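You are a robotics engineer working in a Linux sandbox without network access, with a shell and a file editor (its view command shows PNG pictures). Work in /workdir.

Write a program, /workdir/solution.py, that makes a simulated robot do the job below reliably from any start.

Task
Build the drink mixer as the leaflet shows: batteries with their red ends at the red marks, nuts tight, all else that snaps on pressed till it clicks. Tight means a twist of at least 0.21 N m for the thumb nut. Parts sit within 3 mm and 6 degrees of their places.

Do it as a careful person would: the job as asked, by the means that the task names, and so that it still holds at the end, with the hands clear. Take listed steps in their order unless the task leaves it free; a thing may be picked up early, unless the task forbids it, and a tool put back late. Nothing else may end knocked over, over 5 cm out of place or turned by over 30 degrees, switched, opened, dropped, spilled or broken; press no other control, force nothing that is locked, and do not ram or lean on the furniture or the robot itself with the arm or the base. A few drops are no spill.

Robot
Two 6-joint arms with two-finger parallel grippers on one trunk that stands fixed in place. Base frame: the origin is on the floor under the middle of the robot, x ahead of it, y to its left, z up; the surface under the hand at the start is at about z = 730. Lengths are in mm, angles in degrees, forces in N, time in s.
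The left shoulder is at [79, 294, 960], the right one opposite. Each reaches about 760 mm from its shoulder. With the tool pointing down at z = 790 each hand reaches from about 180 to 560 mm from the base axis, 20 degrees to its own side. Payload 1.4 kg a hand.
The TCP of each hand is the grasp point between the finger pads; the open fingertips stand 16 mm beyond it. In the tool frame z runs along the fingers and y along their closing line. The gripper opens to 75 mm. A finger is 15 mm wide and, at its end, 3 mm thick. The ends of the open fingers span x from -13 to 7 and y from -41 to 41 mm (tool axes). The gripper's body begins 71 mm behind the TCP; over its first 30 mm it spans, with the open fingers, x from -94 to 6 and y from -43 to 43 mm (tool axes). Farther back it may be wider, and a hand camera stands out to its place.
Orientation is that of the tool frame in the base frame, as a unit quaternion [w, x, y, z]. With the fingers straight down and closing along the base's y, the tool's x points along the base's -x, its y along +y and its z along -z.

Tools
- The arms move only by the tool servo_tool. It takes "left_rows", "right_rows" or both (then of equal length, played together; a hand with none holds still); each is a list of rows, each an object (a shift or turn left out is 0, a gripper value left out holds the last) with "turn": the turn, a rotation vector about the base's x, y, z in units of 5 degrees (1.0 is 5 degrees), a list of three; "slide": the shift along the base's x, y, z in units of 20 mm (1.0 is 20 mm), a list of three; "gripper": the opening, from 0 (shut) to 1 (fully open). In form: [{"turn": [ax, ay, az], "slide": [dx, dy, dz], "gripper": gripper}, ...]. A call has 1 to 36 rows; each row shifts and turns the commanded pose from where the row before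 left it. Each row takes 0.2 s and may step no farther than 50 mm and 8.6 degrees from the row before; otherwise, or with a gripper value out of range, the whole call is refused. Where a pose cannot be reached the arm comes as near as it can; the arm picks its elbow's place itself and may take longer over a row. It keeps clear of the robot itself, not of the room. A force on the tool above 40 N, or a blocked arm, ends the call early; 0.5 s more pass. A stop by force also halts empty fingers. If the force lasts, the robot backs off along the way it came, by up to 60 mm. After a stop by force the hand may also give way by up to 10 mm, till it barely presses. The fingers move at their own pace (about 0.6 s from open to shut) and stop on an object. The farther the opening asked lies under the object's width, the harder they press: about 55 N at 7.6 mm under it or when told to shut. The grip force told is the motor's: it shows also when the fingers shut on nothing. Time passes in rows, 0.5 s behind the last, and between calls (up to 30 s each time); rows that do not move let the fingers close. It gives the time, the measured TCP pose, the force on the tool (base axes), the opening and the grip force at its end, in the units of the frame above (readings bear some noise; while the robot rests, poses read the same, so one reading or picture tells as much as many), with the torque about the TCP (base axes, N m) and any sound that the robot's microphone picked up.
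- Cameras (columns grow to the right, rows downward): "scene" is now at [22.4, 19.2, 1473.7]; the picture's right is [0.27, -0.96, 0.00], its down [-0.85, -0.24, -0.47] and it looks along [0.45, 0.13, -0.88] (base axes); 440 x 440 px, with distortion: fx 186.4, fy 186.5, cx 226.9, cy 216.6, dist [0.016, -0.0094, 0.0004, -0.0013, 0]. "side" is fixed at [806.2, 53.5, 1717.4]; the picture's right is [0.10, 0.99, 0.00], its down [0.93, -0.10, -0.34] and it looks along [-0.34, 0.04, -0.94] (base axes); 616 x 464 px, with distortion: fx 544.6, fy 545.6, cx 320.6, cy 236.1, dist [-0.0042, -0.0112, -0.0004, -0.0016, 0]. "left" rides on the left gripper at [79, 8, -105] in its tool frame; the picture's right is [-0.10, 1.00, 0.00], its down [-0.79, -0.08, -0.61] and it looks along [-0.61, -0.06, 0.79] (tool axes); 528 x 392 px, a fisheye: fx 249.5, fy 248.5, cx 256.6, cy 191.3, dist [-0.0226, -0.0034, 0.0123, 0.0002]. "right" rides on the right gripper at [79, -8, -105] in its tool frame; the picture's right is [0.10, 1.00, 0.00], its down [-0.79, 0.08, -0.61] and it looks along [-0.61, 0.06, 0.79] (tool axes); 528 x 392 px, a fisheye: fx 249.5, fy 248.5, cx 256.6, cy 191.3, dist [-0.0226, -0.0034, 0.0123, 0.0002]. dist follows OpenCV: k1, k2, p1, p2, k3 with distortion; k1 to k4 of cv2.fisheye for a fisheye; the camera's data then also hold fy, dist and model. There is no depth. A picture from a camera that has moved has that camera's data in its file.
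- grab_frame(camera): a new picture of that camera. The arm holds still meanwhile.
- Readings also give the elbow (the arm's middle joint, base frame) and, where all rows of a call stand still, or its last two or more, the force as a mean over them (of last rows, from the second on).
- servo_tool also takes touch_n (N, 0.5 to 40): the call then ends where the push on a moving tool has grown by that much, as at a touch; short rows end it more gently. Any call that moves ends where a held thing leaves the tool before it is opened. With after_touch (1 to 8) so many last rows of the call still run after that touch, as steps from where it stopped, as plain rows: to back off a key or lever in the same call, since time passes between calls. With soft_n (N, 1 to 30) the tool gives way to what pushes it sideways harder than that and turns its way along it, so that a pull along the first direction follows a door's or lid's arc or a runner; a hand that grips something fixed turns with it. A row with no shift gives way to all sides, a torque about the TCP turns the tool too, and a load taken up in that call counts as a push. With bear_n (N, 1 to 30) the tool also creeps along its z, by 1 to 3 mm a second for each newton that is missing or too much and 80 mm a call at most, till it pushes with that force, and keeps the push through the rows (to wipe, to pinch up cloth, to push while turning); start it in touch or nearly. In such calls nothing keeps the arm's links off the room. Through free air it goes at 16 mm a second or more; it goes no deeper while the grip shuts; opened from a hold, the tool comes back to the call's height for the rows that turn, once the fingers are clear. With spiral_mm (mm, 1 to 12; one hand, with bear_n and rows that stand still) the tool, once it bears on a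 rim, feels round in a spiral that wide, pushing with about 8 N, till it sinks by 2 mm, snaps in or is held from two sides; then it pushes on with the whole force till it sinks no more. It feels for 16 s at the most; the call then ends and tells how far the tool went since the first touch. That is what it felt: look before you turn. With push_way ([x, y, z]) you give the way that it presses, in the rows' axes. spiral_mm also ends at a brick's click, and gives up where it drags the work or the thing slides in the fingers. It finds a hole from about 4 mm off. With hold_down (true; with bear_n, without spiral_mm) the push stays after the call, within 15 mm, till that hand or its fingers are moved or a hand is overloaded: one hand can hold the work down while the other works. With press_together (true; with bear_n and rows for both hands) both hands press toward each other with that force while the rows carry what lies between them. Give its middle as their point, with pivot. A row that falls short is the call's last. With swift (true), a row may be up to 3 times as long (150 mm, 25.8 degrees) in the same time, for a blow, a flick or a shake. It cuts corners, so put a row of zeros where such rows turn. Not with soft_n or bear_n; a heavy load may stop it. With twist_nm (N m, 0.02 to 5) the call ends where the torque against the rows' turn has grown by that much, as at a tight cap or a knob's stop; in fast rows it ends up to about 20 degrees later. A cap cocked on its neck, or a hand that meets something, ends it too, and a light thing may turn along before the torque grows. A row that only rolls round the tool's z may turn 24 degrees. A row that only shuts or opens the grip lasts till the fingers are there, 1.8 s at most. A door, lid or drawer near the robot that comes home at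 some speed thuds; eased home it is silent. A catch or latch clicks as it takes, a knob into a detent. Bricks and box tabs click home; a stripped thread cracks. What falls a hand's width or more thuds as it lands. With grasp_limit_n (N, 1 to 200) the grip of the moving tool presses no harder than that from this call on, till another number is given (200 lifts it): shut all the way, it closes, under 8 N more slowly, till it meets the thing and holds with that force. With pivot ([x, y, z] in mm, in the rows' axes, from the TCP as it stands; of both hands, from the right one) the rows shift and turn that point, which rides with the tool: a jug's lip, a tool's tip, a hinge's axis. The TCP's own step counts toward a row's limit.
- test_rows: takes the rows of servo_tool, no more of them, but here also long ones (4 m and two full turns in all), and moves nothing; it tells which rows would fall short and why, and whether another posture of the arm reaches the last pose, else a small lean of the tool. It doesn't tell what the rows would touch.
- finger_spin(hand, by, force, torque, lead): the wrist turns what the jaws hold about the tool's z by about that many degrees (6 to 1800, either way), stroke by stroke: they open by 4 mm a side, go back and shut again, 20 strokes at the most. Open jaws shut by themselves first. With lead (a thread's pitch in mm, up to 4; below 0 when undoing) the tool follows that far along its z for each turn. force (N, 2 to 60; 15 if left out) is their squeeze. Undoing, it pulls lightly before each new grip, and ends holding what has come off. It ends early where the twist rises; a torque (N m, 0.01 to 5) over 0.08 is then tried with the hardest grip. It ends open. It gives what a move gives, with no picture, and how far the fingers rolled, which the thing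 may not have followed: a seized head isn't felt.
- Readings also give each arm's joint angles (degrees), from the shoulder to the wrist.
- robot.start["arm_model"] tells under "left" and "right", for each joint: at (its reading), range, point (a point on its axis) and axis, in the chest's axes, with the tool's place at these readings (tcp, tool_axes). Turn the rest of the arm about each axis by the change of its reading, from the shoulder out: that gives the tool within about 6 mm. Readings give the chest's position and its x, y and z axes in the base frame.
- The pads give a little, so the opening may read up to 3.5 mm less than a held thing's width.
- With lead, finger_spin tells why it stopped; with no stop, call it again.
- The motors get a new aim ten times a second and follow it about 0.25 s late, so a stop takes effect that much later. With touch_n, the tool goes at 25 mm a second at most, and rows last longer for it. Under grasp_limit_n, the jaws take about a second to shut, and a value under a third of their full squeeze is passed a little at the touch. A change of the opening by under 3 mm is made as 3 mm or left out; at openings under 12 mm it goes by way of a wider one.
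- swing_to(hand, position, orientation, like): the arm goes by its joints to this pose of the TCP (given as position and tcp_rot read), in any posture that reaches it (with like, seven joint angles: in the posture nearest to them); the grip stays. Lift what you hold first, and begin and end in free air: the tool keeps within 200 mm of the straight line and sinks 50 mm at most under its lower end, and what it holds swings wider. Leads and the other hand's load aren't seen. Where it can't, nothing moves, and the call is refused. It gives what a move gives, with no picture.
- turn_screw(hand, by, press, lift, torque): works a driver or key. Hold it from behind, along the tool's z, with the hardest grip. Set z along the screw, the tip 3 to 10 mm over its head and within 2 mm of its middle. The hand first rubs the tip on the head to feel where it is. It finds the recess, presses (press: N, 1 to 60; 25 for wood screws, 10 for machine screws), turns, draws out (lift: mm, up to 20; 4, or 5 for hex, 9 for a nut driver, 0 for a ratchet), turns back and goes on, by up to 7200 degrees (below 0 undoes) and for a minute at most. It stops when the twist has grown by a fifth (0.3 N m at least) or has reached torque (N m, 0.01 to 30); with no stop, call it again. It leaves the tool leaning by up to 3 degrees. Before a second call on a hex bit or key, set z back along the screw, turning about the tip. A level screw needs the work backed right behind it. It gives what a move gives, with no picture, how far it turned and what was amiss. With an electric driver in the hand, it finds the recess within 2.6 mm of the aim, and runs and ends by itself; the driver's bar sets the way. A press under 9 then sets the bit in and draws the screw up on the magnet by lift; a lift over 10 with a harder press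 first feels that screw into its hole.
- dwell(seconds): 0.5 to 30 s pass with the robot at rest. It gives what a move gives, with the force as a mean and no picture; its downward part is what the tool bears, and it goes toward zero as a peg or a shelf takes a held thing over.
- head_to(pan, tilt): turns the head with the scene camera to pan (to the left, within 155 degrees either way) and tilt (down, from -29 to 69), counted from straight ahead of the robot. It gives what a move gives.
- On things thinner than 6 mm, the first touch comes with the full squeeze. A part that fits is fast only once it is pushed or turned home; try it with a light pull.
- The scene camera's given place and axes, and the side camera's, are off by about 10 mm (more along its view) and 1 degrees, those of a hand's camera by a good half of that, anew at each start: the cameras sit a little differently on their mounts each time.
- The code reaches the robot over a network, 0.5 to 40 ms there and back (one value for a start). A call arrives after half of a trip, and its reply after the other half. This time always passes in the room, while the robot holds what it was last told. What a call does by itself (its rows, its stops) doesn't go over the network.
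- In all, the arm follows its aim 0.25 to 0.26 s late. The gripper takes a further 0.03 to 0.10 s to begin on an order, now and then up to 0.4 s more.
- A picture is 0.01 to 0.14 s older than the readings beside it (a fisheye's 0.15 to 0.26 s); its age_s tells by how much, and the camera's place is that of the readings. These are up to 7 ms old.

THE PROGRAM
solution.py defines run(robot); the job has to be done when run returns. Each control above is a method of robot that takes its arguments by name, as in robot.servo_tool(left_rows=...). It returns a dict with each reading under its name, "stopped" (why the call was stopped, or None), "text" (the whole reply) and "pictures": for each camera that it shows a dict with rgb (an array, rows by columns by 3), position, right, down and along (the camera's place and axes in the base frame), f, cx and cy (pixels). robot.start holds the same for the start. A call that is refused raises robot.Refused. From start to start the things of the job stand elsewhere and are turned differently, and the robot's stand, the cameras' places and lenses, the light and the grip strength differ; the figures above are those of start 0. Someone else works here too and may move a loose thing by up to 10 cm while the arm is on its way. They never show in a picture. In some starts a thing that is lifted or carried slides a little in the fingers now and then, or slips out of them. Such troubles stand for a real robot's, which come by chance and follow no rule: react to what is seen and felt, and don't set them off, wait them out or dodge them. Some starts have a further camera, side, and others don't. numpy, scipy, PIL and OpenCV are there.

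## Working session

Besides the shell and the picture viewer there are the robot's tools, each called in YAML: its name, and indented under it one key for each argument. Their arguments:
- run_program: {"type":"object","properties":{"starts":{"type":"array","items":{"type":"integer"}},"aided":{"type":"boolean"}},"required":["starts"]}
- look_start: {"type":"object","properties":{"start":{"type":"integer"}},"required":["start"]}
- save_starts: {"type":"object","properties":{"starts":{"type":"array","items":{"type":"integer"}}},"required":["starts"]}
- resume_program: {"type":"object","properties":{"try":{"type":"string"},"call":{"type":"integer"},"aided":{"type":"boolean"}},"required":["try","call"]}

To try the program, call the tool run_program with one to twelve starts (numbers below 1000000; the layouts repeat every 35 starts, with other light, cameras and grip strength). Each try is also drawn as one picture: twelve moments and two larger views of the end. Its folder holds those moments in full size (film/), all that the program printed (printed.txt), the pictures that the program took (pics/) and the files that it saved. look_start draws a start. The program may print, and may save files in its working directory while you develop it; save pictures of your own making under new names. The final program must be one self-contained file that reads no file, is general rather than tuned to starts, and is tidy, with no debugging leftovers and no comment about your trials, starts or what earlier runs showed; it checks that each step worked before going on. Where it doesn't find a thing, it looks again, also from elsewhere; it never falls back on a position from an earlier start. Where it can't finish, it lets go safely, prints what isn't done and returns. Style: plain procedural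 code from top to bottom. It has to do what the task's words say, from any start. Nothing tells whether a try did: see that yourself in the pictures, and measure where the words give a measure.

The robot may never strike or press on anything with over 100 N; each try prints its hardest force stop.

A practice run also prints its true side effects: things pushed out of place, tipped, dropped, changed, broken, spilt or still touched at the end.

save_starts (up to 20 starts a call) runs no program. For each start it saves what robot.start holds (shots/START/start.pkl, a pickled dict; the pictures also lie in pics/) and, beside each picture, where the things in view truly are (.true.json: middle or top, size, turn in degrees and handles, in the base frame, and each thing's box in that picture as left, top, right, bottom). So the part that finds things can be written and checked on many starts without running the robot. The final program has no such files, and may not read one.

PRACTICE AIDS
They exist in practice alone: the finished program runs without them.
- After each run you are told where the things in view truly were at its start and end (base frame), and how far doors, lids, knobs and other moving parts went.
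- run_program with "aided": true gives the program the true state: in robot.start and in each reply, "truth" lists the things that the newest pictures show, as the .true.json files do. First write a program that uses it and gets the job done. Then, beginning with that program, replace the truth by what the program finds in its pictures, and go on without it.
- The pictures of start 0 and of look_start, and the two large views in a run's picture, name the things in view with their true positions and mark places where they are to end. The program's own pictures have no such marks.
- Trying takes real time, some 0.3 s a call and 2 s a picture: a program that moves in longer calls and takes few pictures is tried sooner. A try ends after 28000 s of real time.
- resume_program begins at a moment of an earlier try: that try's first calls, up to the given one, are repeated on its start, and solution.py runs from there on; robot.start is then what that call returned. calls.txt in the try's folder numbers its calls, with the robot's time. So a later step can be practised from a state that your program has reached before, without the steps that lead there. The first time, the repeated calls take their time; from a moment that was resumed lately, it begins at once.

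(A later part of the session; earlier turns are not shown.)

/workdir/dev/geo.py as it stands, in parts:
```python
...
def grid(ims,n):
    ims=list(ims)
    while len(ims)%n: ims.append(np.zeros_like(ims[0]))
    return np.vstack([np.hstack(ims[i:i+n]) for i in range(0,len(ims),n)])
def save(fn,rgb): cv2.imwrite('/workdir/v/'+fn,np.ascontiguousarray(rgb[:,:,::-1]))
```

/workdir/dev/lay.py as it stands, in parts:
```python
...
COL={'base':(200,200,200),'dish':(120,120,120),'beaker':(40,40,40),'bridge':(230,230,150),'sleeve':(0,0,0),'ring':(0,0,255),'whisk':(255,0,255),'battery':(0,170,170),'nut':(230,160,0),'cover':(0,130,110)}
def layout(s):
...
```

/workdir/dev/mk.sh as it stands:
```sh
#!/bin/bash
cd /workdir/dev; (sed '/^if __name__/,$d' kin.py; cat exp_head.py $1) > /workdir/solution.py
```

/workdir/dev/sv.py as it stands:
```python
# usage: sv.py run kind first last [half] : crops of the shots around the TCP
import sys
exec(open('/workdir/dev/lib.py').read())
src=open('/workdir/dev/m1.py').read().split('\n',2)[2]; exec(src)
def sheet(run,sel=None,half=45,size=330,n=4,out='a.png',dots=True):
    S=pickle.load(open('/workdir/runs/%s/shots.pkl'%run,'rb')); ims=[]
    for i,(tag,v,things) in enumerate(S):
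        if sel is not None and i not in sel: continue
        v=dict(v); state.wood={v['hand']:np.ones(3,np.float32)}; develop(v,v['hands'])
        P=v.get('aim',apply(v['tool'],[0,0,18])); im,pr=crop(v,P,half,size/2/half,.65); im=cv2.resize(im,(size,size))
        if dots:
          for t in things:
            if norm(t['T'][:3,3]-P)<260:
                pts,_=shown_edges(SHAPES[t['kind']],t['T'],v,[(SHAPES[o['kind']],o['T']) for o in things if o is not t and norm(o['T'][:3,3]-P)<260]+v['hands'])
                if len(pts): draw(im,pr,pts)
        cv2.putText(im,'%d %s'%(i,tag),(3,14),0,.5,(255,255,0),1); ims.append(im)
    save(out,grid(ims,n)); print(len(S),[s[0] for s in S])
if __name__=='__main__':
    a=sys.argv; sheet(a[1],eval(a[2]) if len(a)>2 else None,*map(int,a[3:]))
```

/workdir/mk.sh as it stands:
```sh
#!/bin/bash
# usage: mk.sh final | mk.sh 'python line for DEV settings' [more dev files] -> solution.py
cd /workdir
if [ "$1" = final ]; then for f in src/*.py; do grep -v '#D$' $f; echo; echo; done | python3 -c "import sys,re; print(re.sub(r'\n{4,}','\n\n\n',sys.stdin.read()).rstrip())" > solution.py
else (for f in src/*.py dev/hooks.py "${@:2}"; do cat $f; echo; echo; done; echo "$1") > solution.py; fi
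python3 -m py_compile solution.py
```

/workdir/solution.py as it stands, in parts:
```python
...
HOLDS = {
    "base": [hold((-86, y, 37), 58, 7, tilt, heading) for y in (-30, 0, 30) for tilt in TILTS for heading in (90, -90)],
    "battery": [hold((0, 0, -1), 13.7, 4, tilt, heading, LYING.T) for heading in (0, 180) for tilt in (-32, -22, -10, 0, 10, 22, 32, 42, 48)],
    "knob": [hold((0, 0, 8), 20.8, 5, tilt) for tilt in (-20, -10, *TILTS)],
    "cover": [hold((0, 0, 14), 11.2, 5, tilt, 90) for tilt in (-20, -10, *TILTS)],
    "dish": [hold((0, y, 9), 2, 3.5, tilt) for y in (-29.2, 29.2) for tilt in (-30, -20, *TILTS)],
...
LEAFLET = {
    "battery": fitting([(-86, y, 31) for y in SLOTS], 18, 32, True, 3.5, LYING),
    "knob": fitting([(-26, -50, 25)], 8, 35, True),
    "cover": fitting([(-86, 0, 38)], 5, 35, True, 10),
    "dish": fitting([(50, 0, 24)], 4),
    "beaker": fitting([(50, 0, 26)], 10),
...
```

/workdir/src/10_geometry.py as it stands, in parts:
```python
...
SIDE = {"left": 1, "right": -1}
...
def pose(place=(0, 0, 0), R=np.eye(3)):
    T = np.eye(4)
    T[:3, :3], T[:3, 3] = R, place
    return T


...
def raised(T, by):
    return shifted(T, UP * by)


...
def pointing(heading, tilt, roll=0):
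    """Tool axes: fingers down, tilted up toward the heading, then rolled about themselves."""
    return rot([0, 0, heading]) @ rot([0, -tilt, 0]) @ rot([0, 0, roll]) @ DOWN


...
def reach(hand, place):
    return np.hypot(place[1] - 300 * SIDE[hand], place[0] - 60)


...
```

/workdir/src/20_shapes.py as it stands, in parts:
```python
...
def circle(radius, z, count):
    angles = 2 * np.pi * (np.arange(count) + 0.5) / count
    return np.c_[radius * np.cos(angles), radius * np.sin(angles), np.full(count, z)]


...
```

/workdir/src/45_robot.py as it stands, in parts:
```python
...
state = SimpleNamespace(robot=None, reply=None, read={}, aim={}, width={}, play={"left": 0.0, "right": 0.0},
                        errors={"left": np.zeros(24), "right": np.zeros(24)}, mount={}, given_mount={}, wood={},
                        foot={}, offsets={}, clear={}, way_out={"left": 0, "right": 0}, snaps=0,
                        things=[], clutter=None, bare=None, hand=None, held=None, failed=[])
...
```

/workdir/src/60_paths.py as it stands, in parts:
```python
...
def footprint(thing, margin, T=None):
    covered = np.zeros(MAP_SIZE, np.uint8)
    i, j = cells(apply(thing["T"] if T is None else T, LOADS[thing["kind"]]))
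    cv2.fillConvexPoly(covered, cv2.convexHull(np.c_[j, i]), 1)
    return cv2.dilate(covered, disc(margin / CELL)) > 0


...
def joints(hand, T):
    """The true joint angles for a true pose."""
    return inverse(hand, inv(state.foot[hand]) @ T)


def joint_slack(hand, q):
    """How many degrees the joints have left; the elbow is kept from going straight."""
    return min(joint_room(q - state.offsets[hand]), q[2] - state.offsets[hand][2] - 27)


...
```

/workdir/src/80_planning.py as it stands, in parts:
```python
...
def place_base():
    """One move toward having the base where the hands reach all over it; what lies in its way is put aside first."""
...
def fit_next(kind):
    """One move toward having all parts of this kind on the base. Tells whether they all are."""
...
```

```bash
cd /workdir && cat src/80_planning.py src/90_run.py; cat dev/hooks.py dev/dry2.py
```

```text
# ---------------------------------------------------------------- choosing what to do

COMFORT = 34
NUISANCE = {"whisk": 40, "beaker": 25, "sleeve": 1000, "tray": 1000, "peg": 1000}


def free_seats(kind):
    return [seat for seat in LEAFLET[kind].seats if not any(norm(part["seat"][:2, 3] - seat[:2, 3]) < 9 for part in mounted(kind))]


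def merit(kind, way, *eases):
    """A chain of moves is about as good as its tightest one; a hold that has failed counts less."""
    return min(eases) + 0.4 * np.mean(eases) - 7 * state.failed.count((kind, way))


def best_ways(ways, count):
    """The easiest few ways of each hand."""
    return [way for hand in SIDE for way in sorted((way for way in ways if way[0] == hand), key=ways.get, reverse=True)[:count]]


def free_spots(thing, keep_free):
    """Poses on the bare table with room for this part, the roomy and near ones first."""
    kind = thing["kind"]
    free = state.bare & (state.clutter <= TABLE) & ~keep_free
    for other in all_but(thing):
        free &= ~footprint(other, 0)
    distance = cv2.distanceTransform(free.astype(np.uint8), cv2.DIST_L2, 5) * CELL
    rest = pose([0, 0, 7], LYING) if kind == "battery" else pose()
    yaws = range(0, 360, 45) if kind == "battery" else range(0, 180, 45) if kind in OBLONG else [0]
    spots = [yawed(yaw, place) @ rest for place in lattice(range(230, 530, 35), range(-455, 456, 35), [TABLE]) for yaw in yaws]
    rooms = [distance[cells(apply(T, LOADS[kind]))].min() for T in spots]
    costs = [0.05 * norm(T[:3, 3] - thing["T"][:3, 3]) + 0.05 * norm(T[:2, 3] - [340, 0]) - min(space, 40) for T, space in zip(spots, rooms)]
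    return [spots[k] for k in np.argsort(costs) if rooms[k] > 14]


def plan_move(thing, picks, base, keep_free):
    """The best way to a spot from which the part can later go to its seat: merit, way, and the spot as it is put there."""
    kind, maps = thing["kind"], room(thing)
    later = {}
    for seat in free_seats(kind):
        for way, result in ways_to(kind, base @ seat, room(thing, the_base()) if keep_free.any() else maps, seat=True).items():
            later[way] = max(result, later.get(way, result))
    best = (-99, None, None)
    for tried, T in enumerate(free_spots(thing, keep_free)):
        if best[0] > min(1.4 * max(later.values(), default=[20])[0], 1.4 * max(picks.values())[0] + 5, 45) - tried / 8:
            break
        puts = ways_to(kind, T, maps, best_ways(picks, 3))
        again = ways_to(kind, T, maps, best_ways(later, 4)) if puts else {}
        then = max((min(again[way][0], later[way][0]) for way in again), default=-20)
        for way, (ease_there, turn) in puts.items():
            score = merit(kind, way, min(picks[way][0], ease_there) + 5, then)
            if score > best[0]:
                best = (score, way, T @ yawed(turn))
    return best


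def plan_rake(thing, maps):
    """The best way to draw a part toward the robot with the fingertips: ease, hand, the tool's pose and the pull."""
    kind = thing["kind"]
    if kind in ("beaker", "sleeve", "whisk", "motor"):
        return None
    middle = apply(thing["T"], MIDDLES[kind])
    hand = min(SIDE, key=lambda hand: reach(hand, middle))
    heading, top = bearing(hand, middle), apply(thing["T"], SKINS[kind])[:, 2].max()
    toward = -rot([0, 0, heading])[:, 0]
    points = [np.r_[(middle + toward * near)[:2], TABLE + 6 if kind in ("dish", "bridge") else top - 3]
              for near in {"dish": (4, 12, 17), "bridge": (-4, 0)}.get(kind, (0, 3))]
    pulls = [rot([0, 0, turn]) @ toward * length for length in (90, 60, 35) for turn in (0, 30, -30, 60, -60)]
    pulls = [pull for pull in pulls if all(maps[2][footprint(thing, 0, shifted(thing["T"], pull * share))].max() < TABLE + 9 for share in (0.35, 0.7, 1))]
    options = []
    for tilt, roll, turn in lattice((35, 45, 52, 58, 63, 68), (0, 60, -60, 80, -80, 100, -100), (0, 12, -12)):
        R = pointing(heading + turn, tilt, roll)
        tips = np.vstack([TIP, TIP * [1, -1, 1]]) @ R.T
        lowest = tips[tips[:, 2] < tips[:, 2].min() + 1].mean(0)
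        for rank, point in enumerate(points):
            T = pose(point - lowest, R)
            there = ease(hand, T, 0, maps, 30, True)
            pull = there >= 0 and next((pull for pull in pulls if min(ease(hand, shifted(T, pull * k), 0, maps, 30, True) for k in (0.5, 1)) >= 0), False)
            if pull is not False:
                options.append((there - 3 * rank + 0.1 * norm(pull), hand, T, pull))
    return max(options, key=lambda option: option[0], default=None)


def move_away(thing, base, keep_free, depth=0):
    """Puts a part where it is out of the way and handy; else draws it nearer, or first moves what hinders either."""
    kind, front = thing["kind"], shifted(thing["T"], [-100, 0, 0])
    near = sorted((other for other in loose() if other is not thing and other["kind"] != "sleeve" and depth < 2),
                  key=lambda other: norm(other["T"][:2, 3] - between(thing["T"], front, 0.5)[:2, 3]))
    for least in (14, None, 0):
        for hindering in [[]] + [[other] for other in near[:5]] + [near[:2], near[:4]]:
            maps = room(thing, *hindering)
            picks = {} if least is None else ways_to(kind, thing["T"], maps)
            drawing = least is None and plan_rake(thing, maps)
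            if not drawing and not any(result[0] >= least for result in picks.values()):
                continue
            if hindering:
                return move_away(hindering[0], base, keep_free | footprint(thing, 70) | footprint(thing, 70, front), depth + 1)
            if drawing:
                trace("RAKE", kind, thing["T"][:2, 3], drawing[1], "tilt %d" % tilt_of(drawing[2] @ pose(R=DOWN)), drawing[3], "ease %d" % drawing[0])  #D
                return rake(drawing[1], thing, *drawing[2:])
            return relocate(thing, picks, *plan_move(thing, picks, base, keep_free)[1:])
    raise Trouble(f"the {kind} cannot be reached")


def relocate(thing, picks, way, T):
    if way is None:
        raise Trouble(f"no room to put the {thing['kind']} down")
    trace("MOVE", thing["kind"], thing["T"][:2, 3], "to", T[:2, 3], way, "tilt", HOLDS[thing["kind"]][way[1]]["tilt"], "ease %d" % picks[way][0])  #D
    state.failed.append((thing["kind"], way))
    pick(way[0], thing, way[1], picks[way][1])
    set_down(way[0], T)
    state.failed.pop()
    thing["moved"] = True


def strain(base):
    """How awkward it is to work on the base at this pose."""
    near, far = np.sort([[reach(hand, place) for place in apply(base, lattice((-86, -4, 104), [0], [0]))] for hand in SIDE], 0)
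    return 0.5 * (near - 470).clip(0).sum() + 0.12 * (far - 540).clip(0).sum()


def sweep(goal):
    """The table that the base slides over on its way to this pose."""
    base = the_base()
    covered = footprint(base, 16, goal)
    for share in (0.2, 0.4, 0.6, 0.8):
        covered |= footprint(base, 8, between(base["T"], goal, share))
    return covered & ~footprint(base, 0)


def in_the_way(covered):
    return [thing for thing in state.things[1:] if covered[cells(apply(thing["T"], LOADS[thing["kind"]]))].any()]


def plan_base():
    """Where the base is best worked on, if not where it stands."""
    base, maps = the_base(), room(the_base(), *loose())
    grips = best_ways(ways_to("base", base["T"], room(*loose())), 6)
    goals = [yawed(yaw_of(base["T"]) + turn, base["T"][:3, 3] + shift) for turn in (0, -12, 12, -24, 24)
             for shift in lattice(range(0, -261, -20), range(-120, 121, 20), [0])]
    costs = [strain(T) + 20 + 0.05 * norm(gap(base["T"], T)[0]) + 0.4 * norm(gap(base["T"], T)[1]) for T in goals]
    least, best = strain(base["T"]), None
    for k in np.argsort(costs):
        if costs[k] >= least or not grips:
            break
        covered = sweep(goals[k])
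        cost = costs[k] + sum(NUISANCE.get(thing["kind"], 15) for thing in in_the_way(covered))
        if cost < least and (covered & (state.clutter > TABLE + 40)).sum() < 40 and ways_to("base", goals[k], maps, grips):
            least, best = cost, goals[k]
    trace("BASE", base["T"][:2, 3], "%.0f" % yaw_of(base["T"]), "strain %d" % strain(base["T"]), "cost %d" % least, best is not None and (best[:2, 3], int(yaw_of(best))))  #D
    return best


def place_base():
    """One move toward having the base where the hands reach all over it; what lies in its way is put aside first."""
    base = the_base()
    if "goal" not in base:
        base["goal"] = plan_base()
    if base["goal"] is None or strain(base["T"]) < strain(base["goal"]) + 15:
        return True
    covered = sweep(base["goal"])
    here = ways_to("base", base["T"], room())
    there = ways_to("base", base["goal"], room(base), list(here))
    if in_the_way(covered) or not there:
        box = apply(base["goal"], [-86, 0, 0]) - [60, 0, 0]
        hindering = in_the_way(covered) or [thing for thing in loose() if thing["kind"] != "sleeve" and not thing.get("moved")]
        if not hindering:
            return True
        move_away(min(hindering, key=lambda thing: norm(thing["T"][:2, 3] - box[:2])), base["goal"], covered)
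    else:
        drag_base(*max(there, key=lambda way: merit("base", way, there[way][0], here[way][0])))
    return False


def fit_next(kind):
    """One move toward having all parts of this kind on the base. Tells whether they all are."""
    if not free_seats(kind):
        return True
    if not loose(kind):
        raise Trouble(f"no {kind} is to be seen")
    base, nowhere, jobs, reachable = the_base()["T"], np.zeros(MAP_SIZE, bool), [], []
    for thing in loose(kind):
        maps = room(thing)
        picks = ways_to(kind, thing["T"], maps)
        reachable.append((max(picks.values(), default=[-1])[0], thing))
        for seat in free_seats(kind):
            for way, (ease_there, turn) in ways_to(kind, base @ seat, maps, list(picks), True).items():
                jobs.append((merit(kind, way, picks[way][0], ease_there), thing, picks, way, seat, turn))
    score, thing, picks, way, seat, turn = max(jobs, key=lambda job: job[0], default=[-99] + [None] * 5)
    if thing is None or (max(picks.values())[0] < 14 and not thing.get("moved") and kind != "sleeve"):
        move_away(thing or max(reachable, key=lambda pair: pair[0])[1], base, nowhere)
        return False
    if score < COMFORT and not thing.get("moved"):
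        better, *move = plan_move(thing, picks, base, nowhere)
        if better > score + (16 if kind in ("sleeve", "whisk") else 4):
            relocate(thing, picks, *move)
            return False
    trace("JOB", kind, thing["T"][:2, 3], seat[:2, 3], way, "tilt", HOLDS[kind][way[1]]["tilt"], picks[way][1], turn, "merit %d" % score)  #D
    state.failed.append((kind, way))
    pick(way[0], thing, way[1], picks[way][1])
    mount(way[0], thing, seat, turn)
    if "seat" in thing:
        state.failed.pop()
    return not free_seats(kind)


def fit_nuts():
    """One move toward having both nuts on and tight. Tells whether they are."""
    slack = [nut for nut in mounted("nut") if not nut.get("tight")]
    if slack:
        tighten(slack[0])
    else:
        fit_next("nut")
    return sum(bool(nut.get("tight")) for nut in mounted("nut")) == 2


def free_the_hands():
    """Puts down what is held, and takes the hand up."""
    hand, thing = state.hand, state.held
    if thing and (thing["kind"] == "base" or not is_holding(hand)):
        release(hand, 8)
    elif thing:
        back_out(hand)
        way = (hand, next(n for n, grip in enumerate(HOLDS[thing["kind"]]) if grip is thing["grip"]))
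        _, way, T = plan_move(thing, {way: (30, 0)}, the_base()["T"], np.zeros(MAP_SIZE, bool))
        if way is None:
            raise Trouble(f"no room to put the {thing['kind']} down")
        set_down(hand, T)
    for hand in SIDE:
        back_out(hand)


def persevere(step, *args):
    """Repeats a step till it is done; after any trouble the hands are freed and the table is looked over anew."""
    troubles, unsure = 0, not state.things
    for _ in range(30):
        try:
            if unsure:
                free_the_hands()
                take_stock(look_around())
                unsure = False
            checkpoint_now()  #D
            if step(*args):
                return True
        except (Trouble, state.robot.Refused) as trouble:
            print("Trouble:", trouble)
            trace_trouble(trouble)  #D
            troubles, unsure = troubles + 1, True
            if troubles > 6:
                break
    return False
def begin(robot):
    state.robot = robot
    note(robot.start)
    state.aim = dict(state.read)
    views, _ = survey()
    state.clutter = robot_heights()
    try:
        take_stock(views)
    except Trouble as trouble:
        print("Trouble:", trouble)


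def build():
    steps = [("base", place_base)] + [(kind, fit_nuts) if kind == "nut" else (kind, fit_next, kind) for kind in LEAFLET]
    if state.things and mounted():  #D
        steps = steps[1:]  #D
    while steps and persevere(*steps[0][1:]):
        steps.pop(0)
    try:
        free_the_hands()
        for hand in (state.hand or "left", OTHER[state.hand or "left"]):
            park(hand)
    except (Trouble, state.robot.Refused) as trouble:
        print("Trouble:", trouble)
    print("Not done: " + ", ".join(step[0] for step in steps) if steps else "The mixer is built.")


def run(robot):
    begin(robot)
    build()
import pickle, os, time, glob, traceback
np.set_printoptions(precision=1,suppress=True,linewidth=220)
DEV=SimpleNamespace(out=None,shots=[],resume={},stop=None,probe=(),t0=time.time(),troubles=0,most=3)
class Stop(BaseException): pass
class Rec:
    def __init__(s,robot,n=0): s.r=robot; s.start=robot.start; s.Refused=robot.Refused; s.n=n
    def __getattr__(s,n):
        def f(**k):
            r=getattr(s.r,n)(**k); s.n+=1
            x=' | '.join(l for l in r['text'].split('\n') if l.startswith(('heard','stopped')) or 'out of reach' in l)
            if x: trace('   !',x[:170])
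            if r.get('truth'): DEV.truth=r['truth']
            return r
        return f
def trace(*a):
    if DEV.out is None: DEV.out=open('trace.txt','w',buffering=1)
    print(getattr(state.robot,'n',0),*a,file=DEV.out)
def part_at(hand,seat):
    T=inv(the_base()['T'])@tool(hand)@inv(state.held['G']); s,t=gap(seat,T)
    return '%s %s F%s'%(s,t,np.array(state.reply[hand+'_wrist_force']))
def slim(v): return {k:x for k,x in v.items() if k not in('colour','field','depth',*PAINTS)}
def flush_shots():
    for s in DEV.shots:
        os.makedirs('looks',exist_ok=True); pickle.dump((s[0],s[1],[dict(t) for t in state.things]),open('looks/%04d.pkl'%s[0],'wb'))
    DEV.shots=[]
_look=look
def look(hand):
    flush_shots(); v=_look(hand); DEV.shots.append((state.robot.n,slim(v))); return v
_take_stock=take_stock
def take_stock(views):
    flush_shots(); os.makedirs('ck',exist_ok=True); pickle.dump([slim(v) for v in views],open('ck/views%04d.pkl'%state.robot.n,'wb')); _take_stock(views)
def checkpoint_now():
    flush_shots(); d={k:v for k,v in vars(state).items() if k!='robot'}; d['reply']=dict(d['reply'],pictures={})
    os.makedirs('ck',exist_ok=True); pickle.dump(d,open('ck/%04d.pkl'%state.robot.n,'wb')); trace('CK %ds cpu %ds'%(time.time()-DEV.t0,time.process_time()))
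    if DEV.stop and DEV.stop(): raise Stop
def trace_trouble(t):
    flush_shots(); trace('TROUBLE',t,'@',*[f.name for f in traceback.extract_tb(t.__traceback__)[1:]]); DEV.troubles+=1
    if DEV.troubles>DEV.most: raise Stop
def probe(hand,seat):
    if state.held['kind'] in DEV.probe: press_home(hand,seat,state.snaps)
def rel_truth(*names):
    r=state.robot.grab_frame(camera='side' if 'side' in state.robot.start['pictures'] else 'scene'); tr=r.get('truth')
    if not tr: return
    tr=tr['things'] if isinstance(tr,dict) else tr
    b=[t for t in tr if t['name']=='mixer base'][0]; B=yawed(b['yaw'],[*b['centre'][:2],730])
    trace('  truth',[(t['name'],apply(inv(B),t['centre']).round(1).tolist(),t['tilt']) for t in tr if any(n in t['name'] for n in names) and norm(np.array(t['centre'][:2])-b['centre'][:2])<135])
def resume(robot,fn):
    vars(state).update(pickle.load(open(fn,'rb'))); state.robot=Rec(robot,int(os.path.basename(fn)[:4])); note(robot.start); state.aim=dict(state.read)
def run(robot):
    try:
        if DEV.resume: resume(robot,DEV.resume)
        else: begin(Rec(robot))
        build()
    except Stop: print('stopped for a look')
    finally: flush_shots(); trace('END %ds cpu %ds'%(time.time()-DEV.t0,time.process_time()))
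exec(open('/workdir/dev/lay.py').read().split("if __name__=='__main__':\n    ims")[0])
trace=print
for h in SIDE: state.foot[h]=np.eye(4); state.offsets[h]=np.zeros(6)
state.clutter=robot_heights(); state.bare=np.zeros(MAP_SIZE,bool); state.bare[120:]=True
def pick(h,t,n,turn): state.held=t
def set_down(h,T): state.held['T']=T; state.held=None
def rake(h,t,T,pull): t['T']=shifted(t['T'],pull)
def drag_base(h,n): the_base()['T']=the_base()['goal']
def mount(h,t,seat,turn): t.update(seat=seat,T=the_base()['T']@seat); state.held=None
for s in map(int,sys.argv[1:]):
    state.things=sorted(layout(s),key=lambda t:t['kind']!='base'); L=[]; trace=lambda *a:L.append(a); t0=time.time()
    for t in state.things:
        if t['kind']=='battery': t['T'][2,3]=737
    try:
        for i in range(12):
            if place_base(): break
        for kind in LEAFLET:
            if kind in('knob','motor','cap'): continue
            for i in range(14):
                if fit_next(kind): break
            else: L.append(('LOOP',kind))
    except Trouble as e: L.append(('TROUBLE',str(e)))
    print(s,'%ds'%(time.time()-t0),*['%s(%s%s)'%(a[0][0]+a[0][1].lower(),a[1][:6],a[-1][-3:] if a[0]!='MOVE' else '') if a[0] not in('BASE','TROUBLE') else ('B%s'%(a[-1] and a[-1][0].round(),) if a[0]=='BASE' else a) for a in L if a[0]!='JOB' or int(a[-1][-2:])<30],flush=True)
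```

```bash
cd /workdir && cat dev/lay.py dev/lib.py dev/ed.py dev/lk.py; ls runs | tail -8
```

```text
exec(open('/workdir/dev/f1.py').read().split("if __name__=='__main__':\n  for s")[0])
COL={'base':(200,200,200),'dish':(120,120,120),'beaker':(40,40,40),'bridge':(230,230,150),'sleeve':(0,0,0),'ring':(0,0,255),'whisk':(255,0,255),'battery':(0,170,170),'nut':(230,160,0),'cover':(0,130,110)}
def layout(s):
    out=[]
    for k,p,t in truth(s):
        T=yawed(t['yaw'],[*p[:2],TABLE])
        if k=='battery': T=raised(T@RESTS[k][0],p[2]-738)
        if k=='sleeve': T=T@RESTS[k][0]
        if k=='whisk' and t['tilt']>40: T=T@RESTS[k][1]
        out.append({'kind':k,'T':T})
    return out
if __name__=='__main__':
    ims=[]
    for s in range(35):
        im=np.full((520,800,3),255,np.uint8)
        for t in layout(s):
            im[footprint(t,2)]=COL[t['kind']]
            if t['kind']=='base': im[footprint({'kind':'cover'},0,t['T']@pose([-86,0,0]))]=(90,60,60)
        for y in(300,-300):
            for r in(490,690): cv2.circle(im,(int((y+800)/2),50),r//2,(255,150,150),1)
        im=cv2.resize(np.ascontiguousarray(im[::-1,::-1][80:420,130:670]),None,fx=.5,fy=.5,interpolation=cv2.INTER_AREA); cv2.putText(im,str(s),(3,14),0,.5,(200,0,0),1); im[:,-1]=0; im[-1]=0; ims.append(im)
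    save('a.png',grid(ims,5))
import os; os.environ['OMP_NUM_THREADS']='1'; os.environ['OPENBLAS_NUM_THREADS']='1'
import glob, pickle, time, json, sys
for _f in sorted(glob.glob('/workdir/src/*.py')): exec(compile(open(_f).read(),_f,'exec'))
np.set_printoptions(precision=2,suppress=True,linewidth=170)
def save(fn,rgb): cv2.imwrite('/workdir/v/'+fn,np.ascontiguousarray(np.clip(rgb,0,255).astype(np.uint8)[:,:,::-1]))
def grid(ims,n):
    ims=list(ims)
    while len(ims)%n: ims.append(np.zeros_like(ims[0]))
    return np.vstack([np.hstack(ims[i:i+n]) for i in range(0,len(ims),n)])
def q2R(q): return Rotation.from_quat([q[1],q[2],q[3],q[0]]).as_matrix()
def cam_pose(c):
    U,_,V=np.linalg.svd(np.array([c['right'],c['down'],c['along']]).T); return pose(c['position'],U@V)
def raw_views(fn):
    L=pickle.load(open(fn,'rb')); out=[]; last=None
    for n,k,r in L:
        if 'left_position' in r: last=r
        if n=='grab_frame' and k['camera'] in SIDE:
            h=k['camera']; c=r['pictures'][h]
            out.append(dict(hand=h,rgb=c['rgb'],focal=np.array([c['f'],c['fy']]),centre=np.array([c['cx'],c['cy']]),dist=c['dist'],T=cam_pose(c),tcp=pose(last[h+'_position'],q2R(last[h+'_tcp_rot'])),width=last[h+'_gripper_width'],last=last))
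    for h in SIDE:
        vs=[v for v in out if v['hand']==h]
        if not vs: continue
        M=[inv(v['tcp'])@v['T'] for v in vs]; m=M[0]@step_pose(np.mean([np.r_[(inv(M[0])@x)[:3,3],rotvec(inv(M[0])@x)] for x in M],0))
        for v in vs: v['mount']=m; v['read']=v['T']@inv(m)
    return out
def edit(p,*pairs):
    p='/workdir/'+p; s=open(p).read()
    for a,b in pairs:
        assert s.count(a)==1,(p,a,s.count(a))
        s=s.replace(a,b)
    open(p,'w').write(s)
def redo(p,name,text):
    """replace top-level def name"""
    import re
    p='/workdir/'+p; s=open(p).read(); m=re.search(r'^def %s\(.*?(?=^\S|\Z)'%name,s,re.S|re.M); assert m,name
    s=s[:m.start()]+(text.strip('\n')+'\n\n\n' if text else '')+s[m.end():]; open(p,'w').write(s.rstrip('\n')+'\n')
# usage: lk.py RUN first last [half size ncol] : crops of the looks between these call numbers
exec(open('/workdir/dev/sv.py').read().split("def sheet")[0])
def load_state(run,n=9999):
    f=[f for f in sorted(glob.glob('/workdir/runs/%s/ck/[0-9]*.pkl'%run)) if int(f[-8:-4])<=n][-1]; vars(state).update(pickle.load(open(f,'rb'))); return int(f[-8:-4])
def looks(run,a,b):
    for f in sorted(glob.glob('/workdir/runs/%s/looks/*.pkl'%run)):
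        if a<=int(f[-8:-4])<=b:
            n,v,things=pickle.load(open(f,'rb')); yield n,develop(v,v['hands']),things
def tile(n,v,things,half=45,size=330,dots=True):
    P=apply(v['tool'],[0,0,18]); im,pr=crop(v,P,half,size/2/half,.65); im=cv2.resize(im,(size,size))
    for t in things:
        if dots and norm(t['T'][:3,3]-P)<260:
            pts,_=shown_edges(SHAPES[t['kind']],t['T'],v,[(SHAPES[o['kind']],o['T']) for o in things if o is not t and norm(o['T'][:3,3]-P)<260]+v['hands'][:2])
            if len(pts): draw(im,pr,pts)
    cv2.putText(im,str(n),(3,14),0,.5,(255,255,0),1); return im
trace=print
if __name__=='__main__':
    a=sys.argv; run=a[1]; load_state(run); x=list(map(int,a[4:]))+[45,330,4][len(a)-4:]
    save('a.png',grid([tile(*l,x[0],x[1]) for l in looks(run,int(a[2]),int(a[3]))][:16],x[2]))
019_start2
020_start2
021_start2
022_start2
023_start2
024_start2
025_start13
025_start2
```

View /workdir/start0/pics/000_side.png

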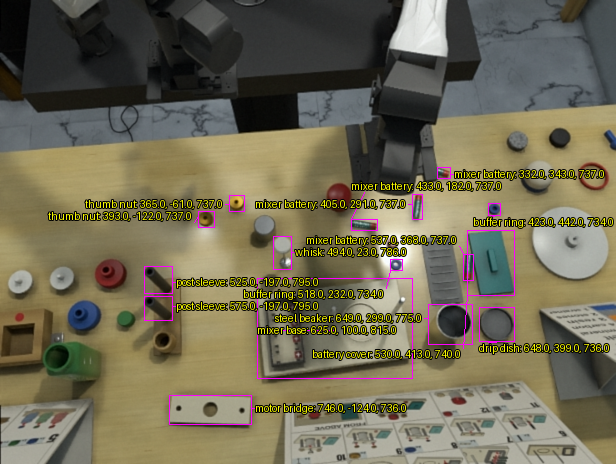

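```bash
cd /workdir && cat > dev/dry3.py <<'E'
exec(open('/workdir/dev/dry2.py').read().split("for s in map")[0])
def draw_state():
    im=np.full((520,800,3),255,np.uint8)
    for t in state.things:
        im[footprint(t,2)]=COL[t['kind']]
        if t['kind']=='base': im[footprint({'kind':'cover'},0,t['T']@pose([-86,0,0]))]=(90,60,60)
    for y in(300,-300):
        for r in(490,690): cv2.circle(im,(int((y+800)/2),50),r//2,(255,150,150),1)
    im=np.ascontiguousarray(im[::-1,::-1][60:420,130:670]); im[:,-1]=0; im[-1]=0; return im
ims=[]
for s in map(int,sys.argv[1:]):
    state.things=sorted(layout(s),key=lambda t:t['kind']!='base')
    for t in state.things:
        if t['kind']=='battery': t['T'][2,3]=737
    ims.append(draw_state())
    try:
        for i in range(12):
            if place_base(): break
        for kind in LEAFLET:
            if kind in('knob','motor','cap'): continue
            for i in range(14):
                if fit_next(kind): break
    except Trouble as e: print('TROUBLE',e)
    ims.append(draw_state())
save('a.png',grid(ims,2))
E
python3 dev/dry3.py 0 27
```

```text
BASE [625. 100.] 92 strain 254 cost 105 (array([445., -20.]), 92)
MOVE nut [ 393. -122.] to [300. -35.] ('right', 0) tilt 0 ease 42
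MOVE nut [365. -61.] to [300.  35.] ('left', 0) tilt 0 ease 42
MOVE whisk [494.  23.] to [ 300. -105.] ('left', 2) tilt 20 ease 40
MOVE battery [433. 182.] to [405. 210.] ('left', 12) tilt 0 ease 42
RAKE bridge [ 746. -124.] right tilt 52 [-58.1 -14.9   0. ] ease 35
RAKE bridge [ 687.9 -138.9] right tilt 45 [-86.7  24.2   0. ] ease 45
RAKE bridge [ 601.2 -114.7] right tilt 35 [-34.3   6.7   0. ] ease 41
TROUBLE the bridge cannot be reached
BASE [540. 240.] -50 strain 119 cost 112 (array([500., 200.]), -74)
MOVE battery [455. 106.] to [335.   0.] ('left', 2) tilt 10 ease 41
JOB battery [266. 242.] [-86.  42.] ('left', 12) tilt 0 0 0 merit 45
JOB battery [357. 259.] [-86. -42.] ('left', 12) tilt 0 0 0 merit 42
JOB battery [335.   0.] [-86.  14.] ('left', 5) tilt 22 0 0 merit 33
MOVE battery [396. 358.] to [335. 105.] ('left', 23) tilt 35 ease 30
JOB battery [335. 105.] [-86. -14.] ('left', 5) tilt 22 0 0 merit 40
JOB cover [238. 349.] [-86.   0.] ('left', 2) tilt 10 0 0 merit 47
JOB dish [404. 511.] [50.  0.] ('left', 8) tilt 48 180 45 merit 43
JOB beaker [429. 404.] [50.  0.] ('left', 1) tilt 10 345 0 merit 57
JOB sleeve [723. -51.] [104.   0.] ('right', 18) tilt 65 60 150 merit 32
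TROUBLE the sleeve cannot be reached
```

View /workdir/v/a.png

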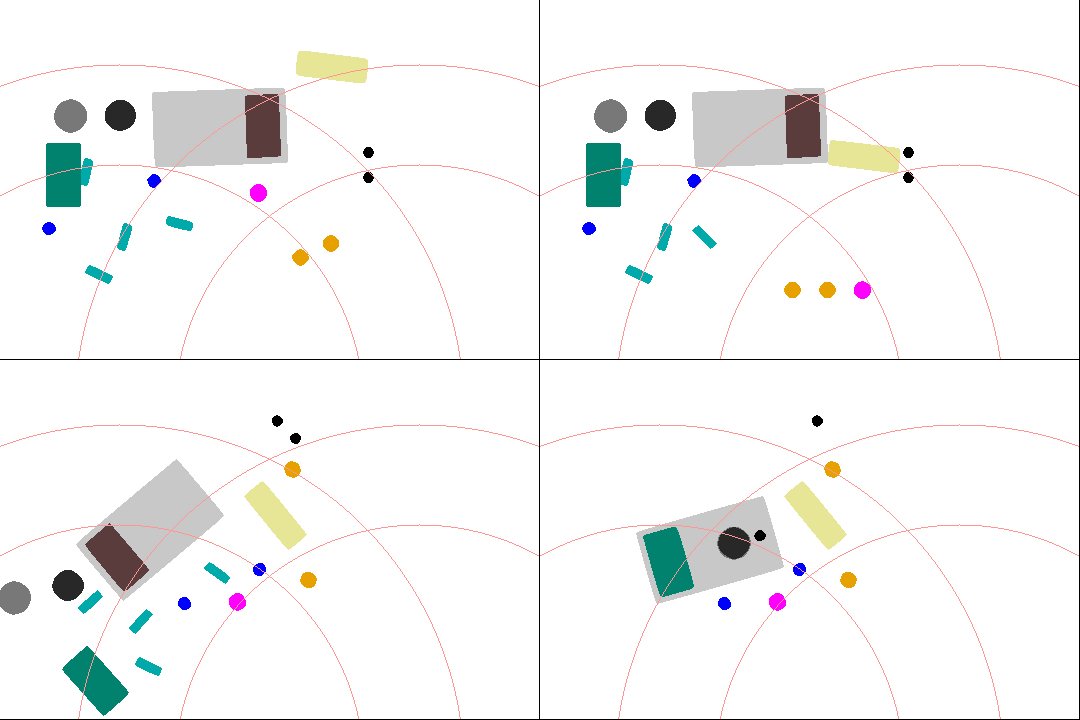

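```bash
cd /workdir && cat > dev/t.py <<'E'
exec(open('/workdir/dev/lay.py').read().split("if __name__=='__main__':\n    ims")[0])
for h in SIDE: state.foot[h]=np.eye(4); state.offsets[h]=np.zeros(6)
for g in HOLDS['sleeve'][-4:]: print(g['tilt'],g['pinch'])
for z in (75,95,105):
  for tilt in (55,65,72,78,84,90):
    for pz in (0,8):
        R=pointing(0,tilt); best=0
        for r in range(650,800,2):
            T=pose(np.array([60+r,-300,738+z])-R@[-2,0,pz],R)
            if min(joint_slack('right',joints('right',raised(T,u))) for u in (0,45,90))>=2: best=r
        print(z,tilt,pz,best,end=' | ')
    print()
far=[]
for s in range(35):
    L=layout(s)
    far.append((s,[(t['kind'],int(min(reach(h,t['T'][:3,3]) for h in SIDE))) for t in L if min(reach(h,t['T'][:3,3]) for h in SIDE)>650]))
for f in far:
    if f[1]: print(f)
E
python3 dev/t.py; ls shots/27 shots/27/pics
```

```text
48 [-1.2  0.   6.1]
55 [-0.9  0.   5. ]
65 [-0.6  0.   1.7]
75 [-0.2  0.  -7.2]
75 55 0 690 | 75 55 8 696 | 
75 65 0 724 | 75 65 8 730 | 
75 72 0 744 | 75 72 8 750 | 
75 78 0 754 | 75 78 8 762 | 
75 84 0 758 | 75 84 8 768 | 
75 90 0 760 | 75 90 8 768 | 
95 55 0 686 | 95 55 8 690 | 
95 65 0 720 | 95 65 8 726 | 
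95 72 0 740 | 95 72 8 748 | 
95 78 0 754 | 95 78 8 762 | 
95 84 0 762 | 95 84 8 770 | 
95 90 0 764 | 95 90 8 772 | 
105 55 0 682 | 105 55 8 688 | 
105 65 0 718 | 105 65 8 724 | 
105 72 0 738 | 105 72 8 746 | 
105 78 0 752 | 105 78 8 760 | 
105 84 0 762 | 105 84 8 770 | 
105 90 0 766 | 105 90 8 774 | 
(0, [('bridge', 708)])
(4, [('dish', 720)])
(5, [('dish', 700)])
(6, [('battery', 659)])
(8, [('battery', 666)])
(10, [('dish', 652)])
(13, [('ring', 712), ('battery', 719)])
(15, [('dish', 684)])
(16, [('dish', 743)])
(17, [('beaker', 751)])
(20, [('dish', 675), ('battery', 659)])
(22, [('dish', 659)])
(27, [('sleeve', 708), ('sleeve', 753), ('nut', 652)])
(28, [('whisk', 690)])
(29, [('whisk', 680)])
shots/27:
pics
start.pkl

shots/27/pics:
000_left.json
000_left.png
000_left.true.json
000_right.json
000_right.png
000_right.true.json
000_scene.json
000_scene.png
000_scene.true.json
000_side.json
000_side.png
000_side.true.json
```

```bash
cd /workdir && python3 -c "
import cv2
a=cv2.imread('shots/27/pics/000_side.png'); cv2.imwrite('v/a.png',cv2.resize(a,None,fx=1.8,fy=1.8,interpolation=cv2.INTER_CUBIC))"
```

```text
(no output)
```

View /workdir/v/a.png

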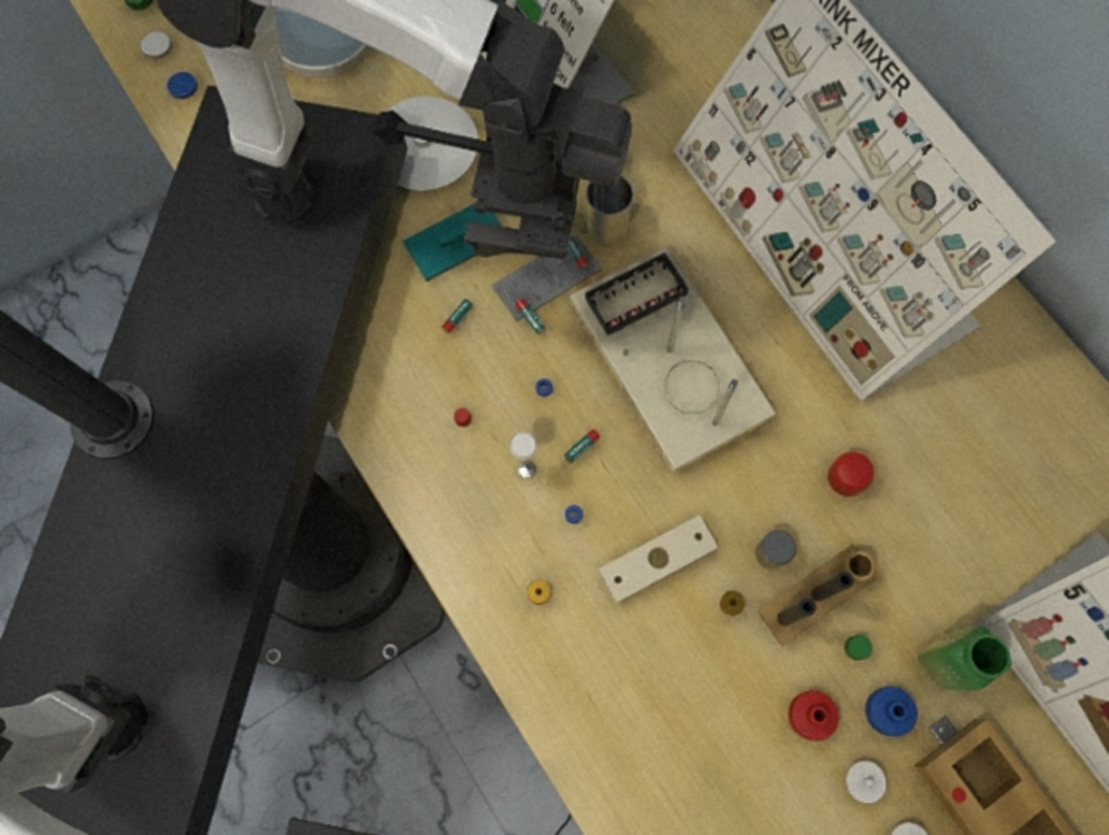

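```bash
cd /workdir && ./mk.sh "DEV.stop=lambda: True" && free -m && df -h /workdir | tail -1 && du -sh runs
```

```text
               total        used        free      shared  buff/cache   available
Mem:            3984         364        3391          13         453        3620
Swap:              0           0           0
/dev/vda        252G  2.9G   79G   4% /
967M	runs
```

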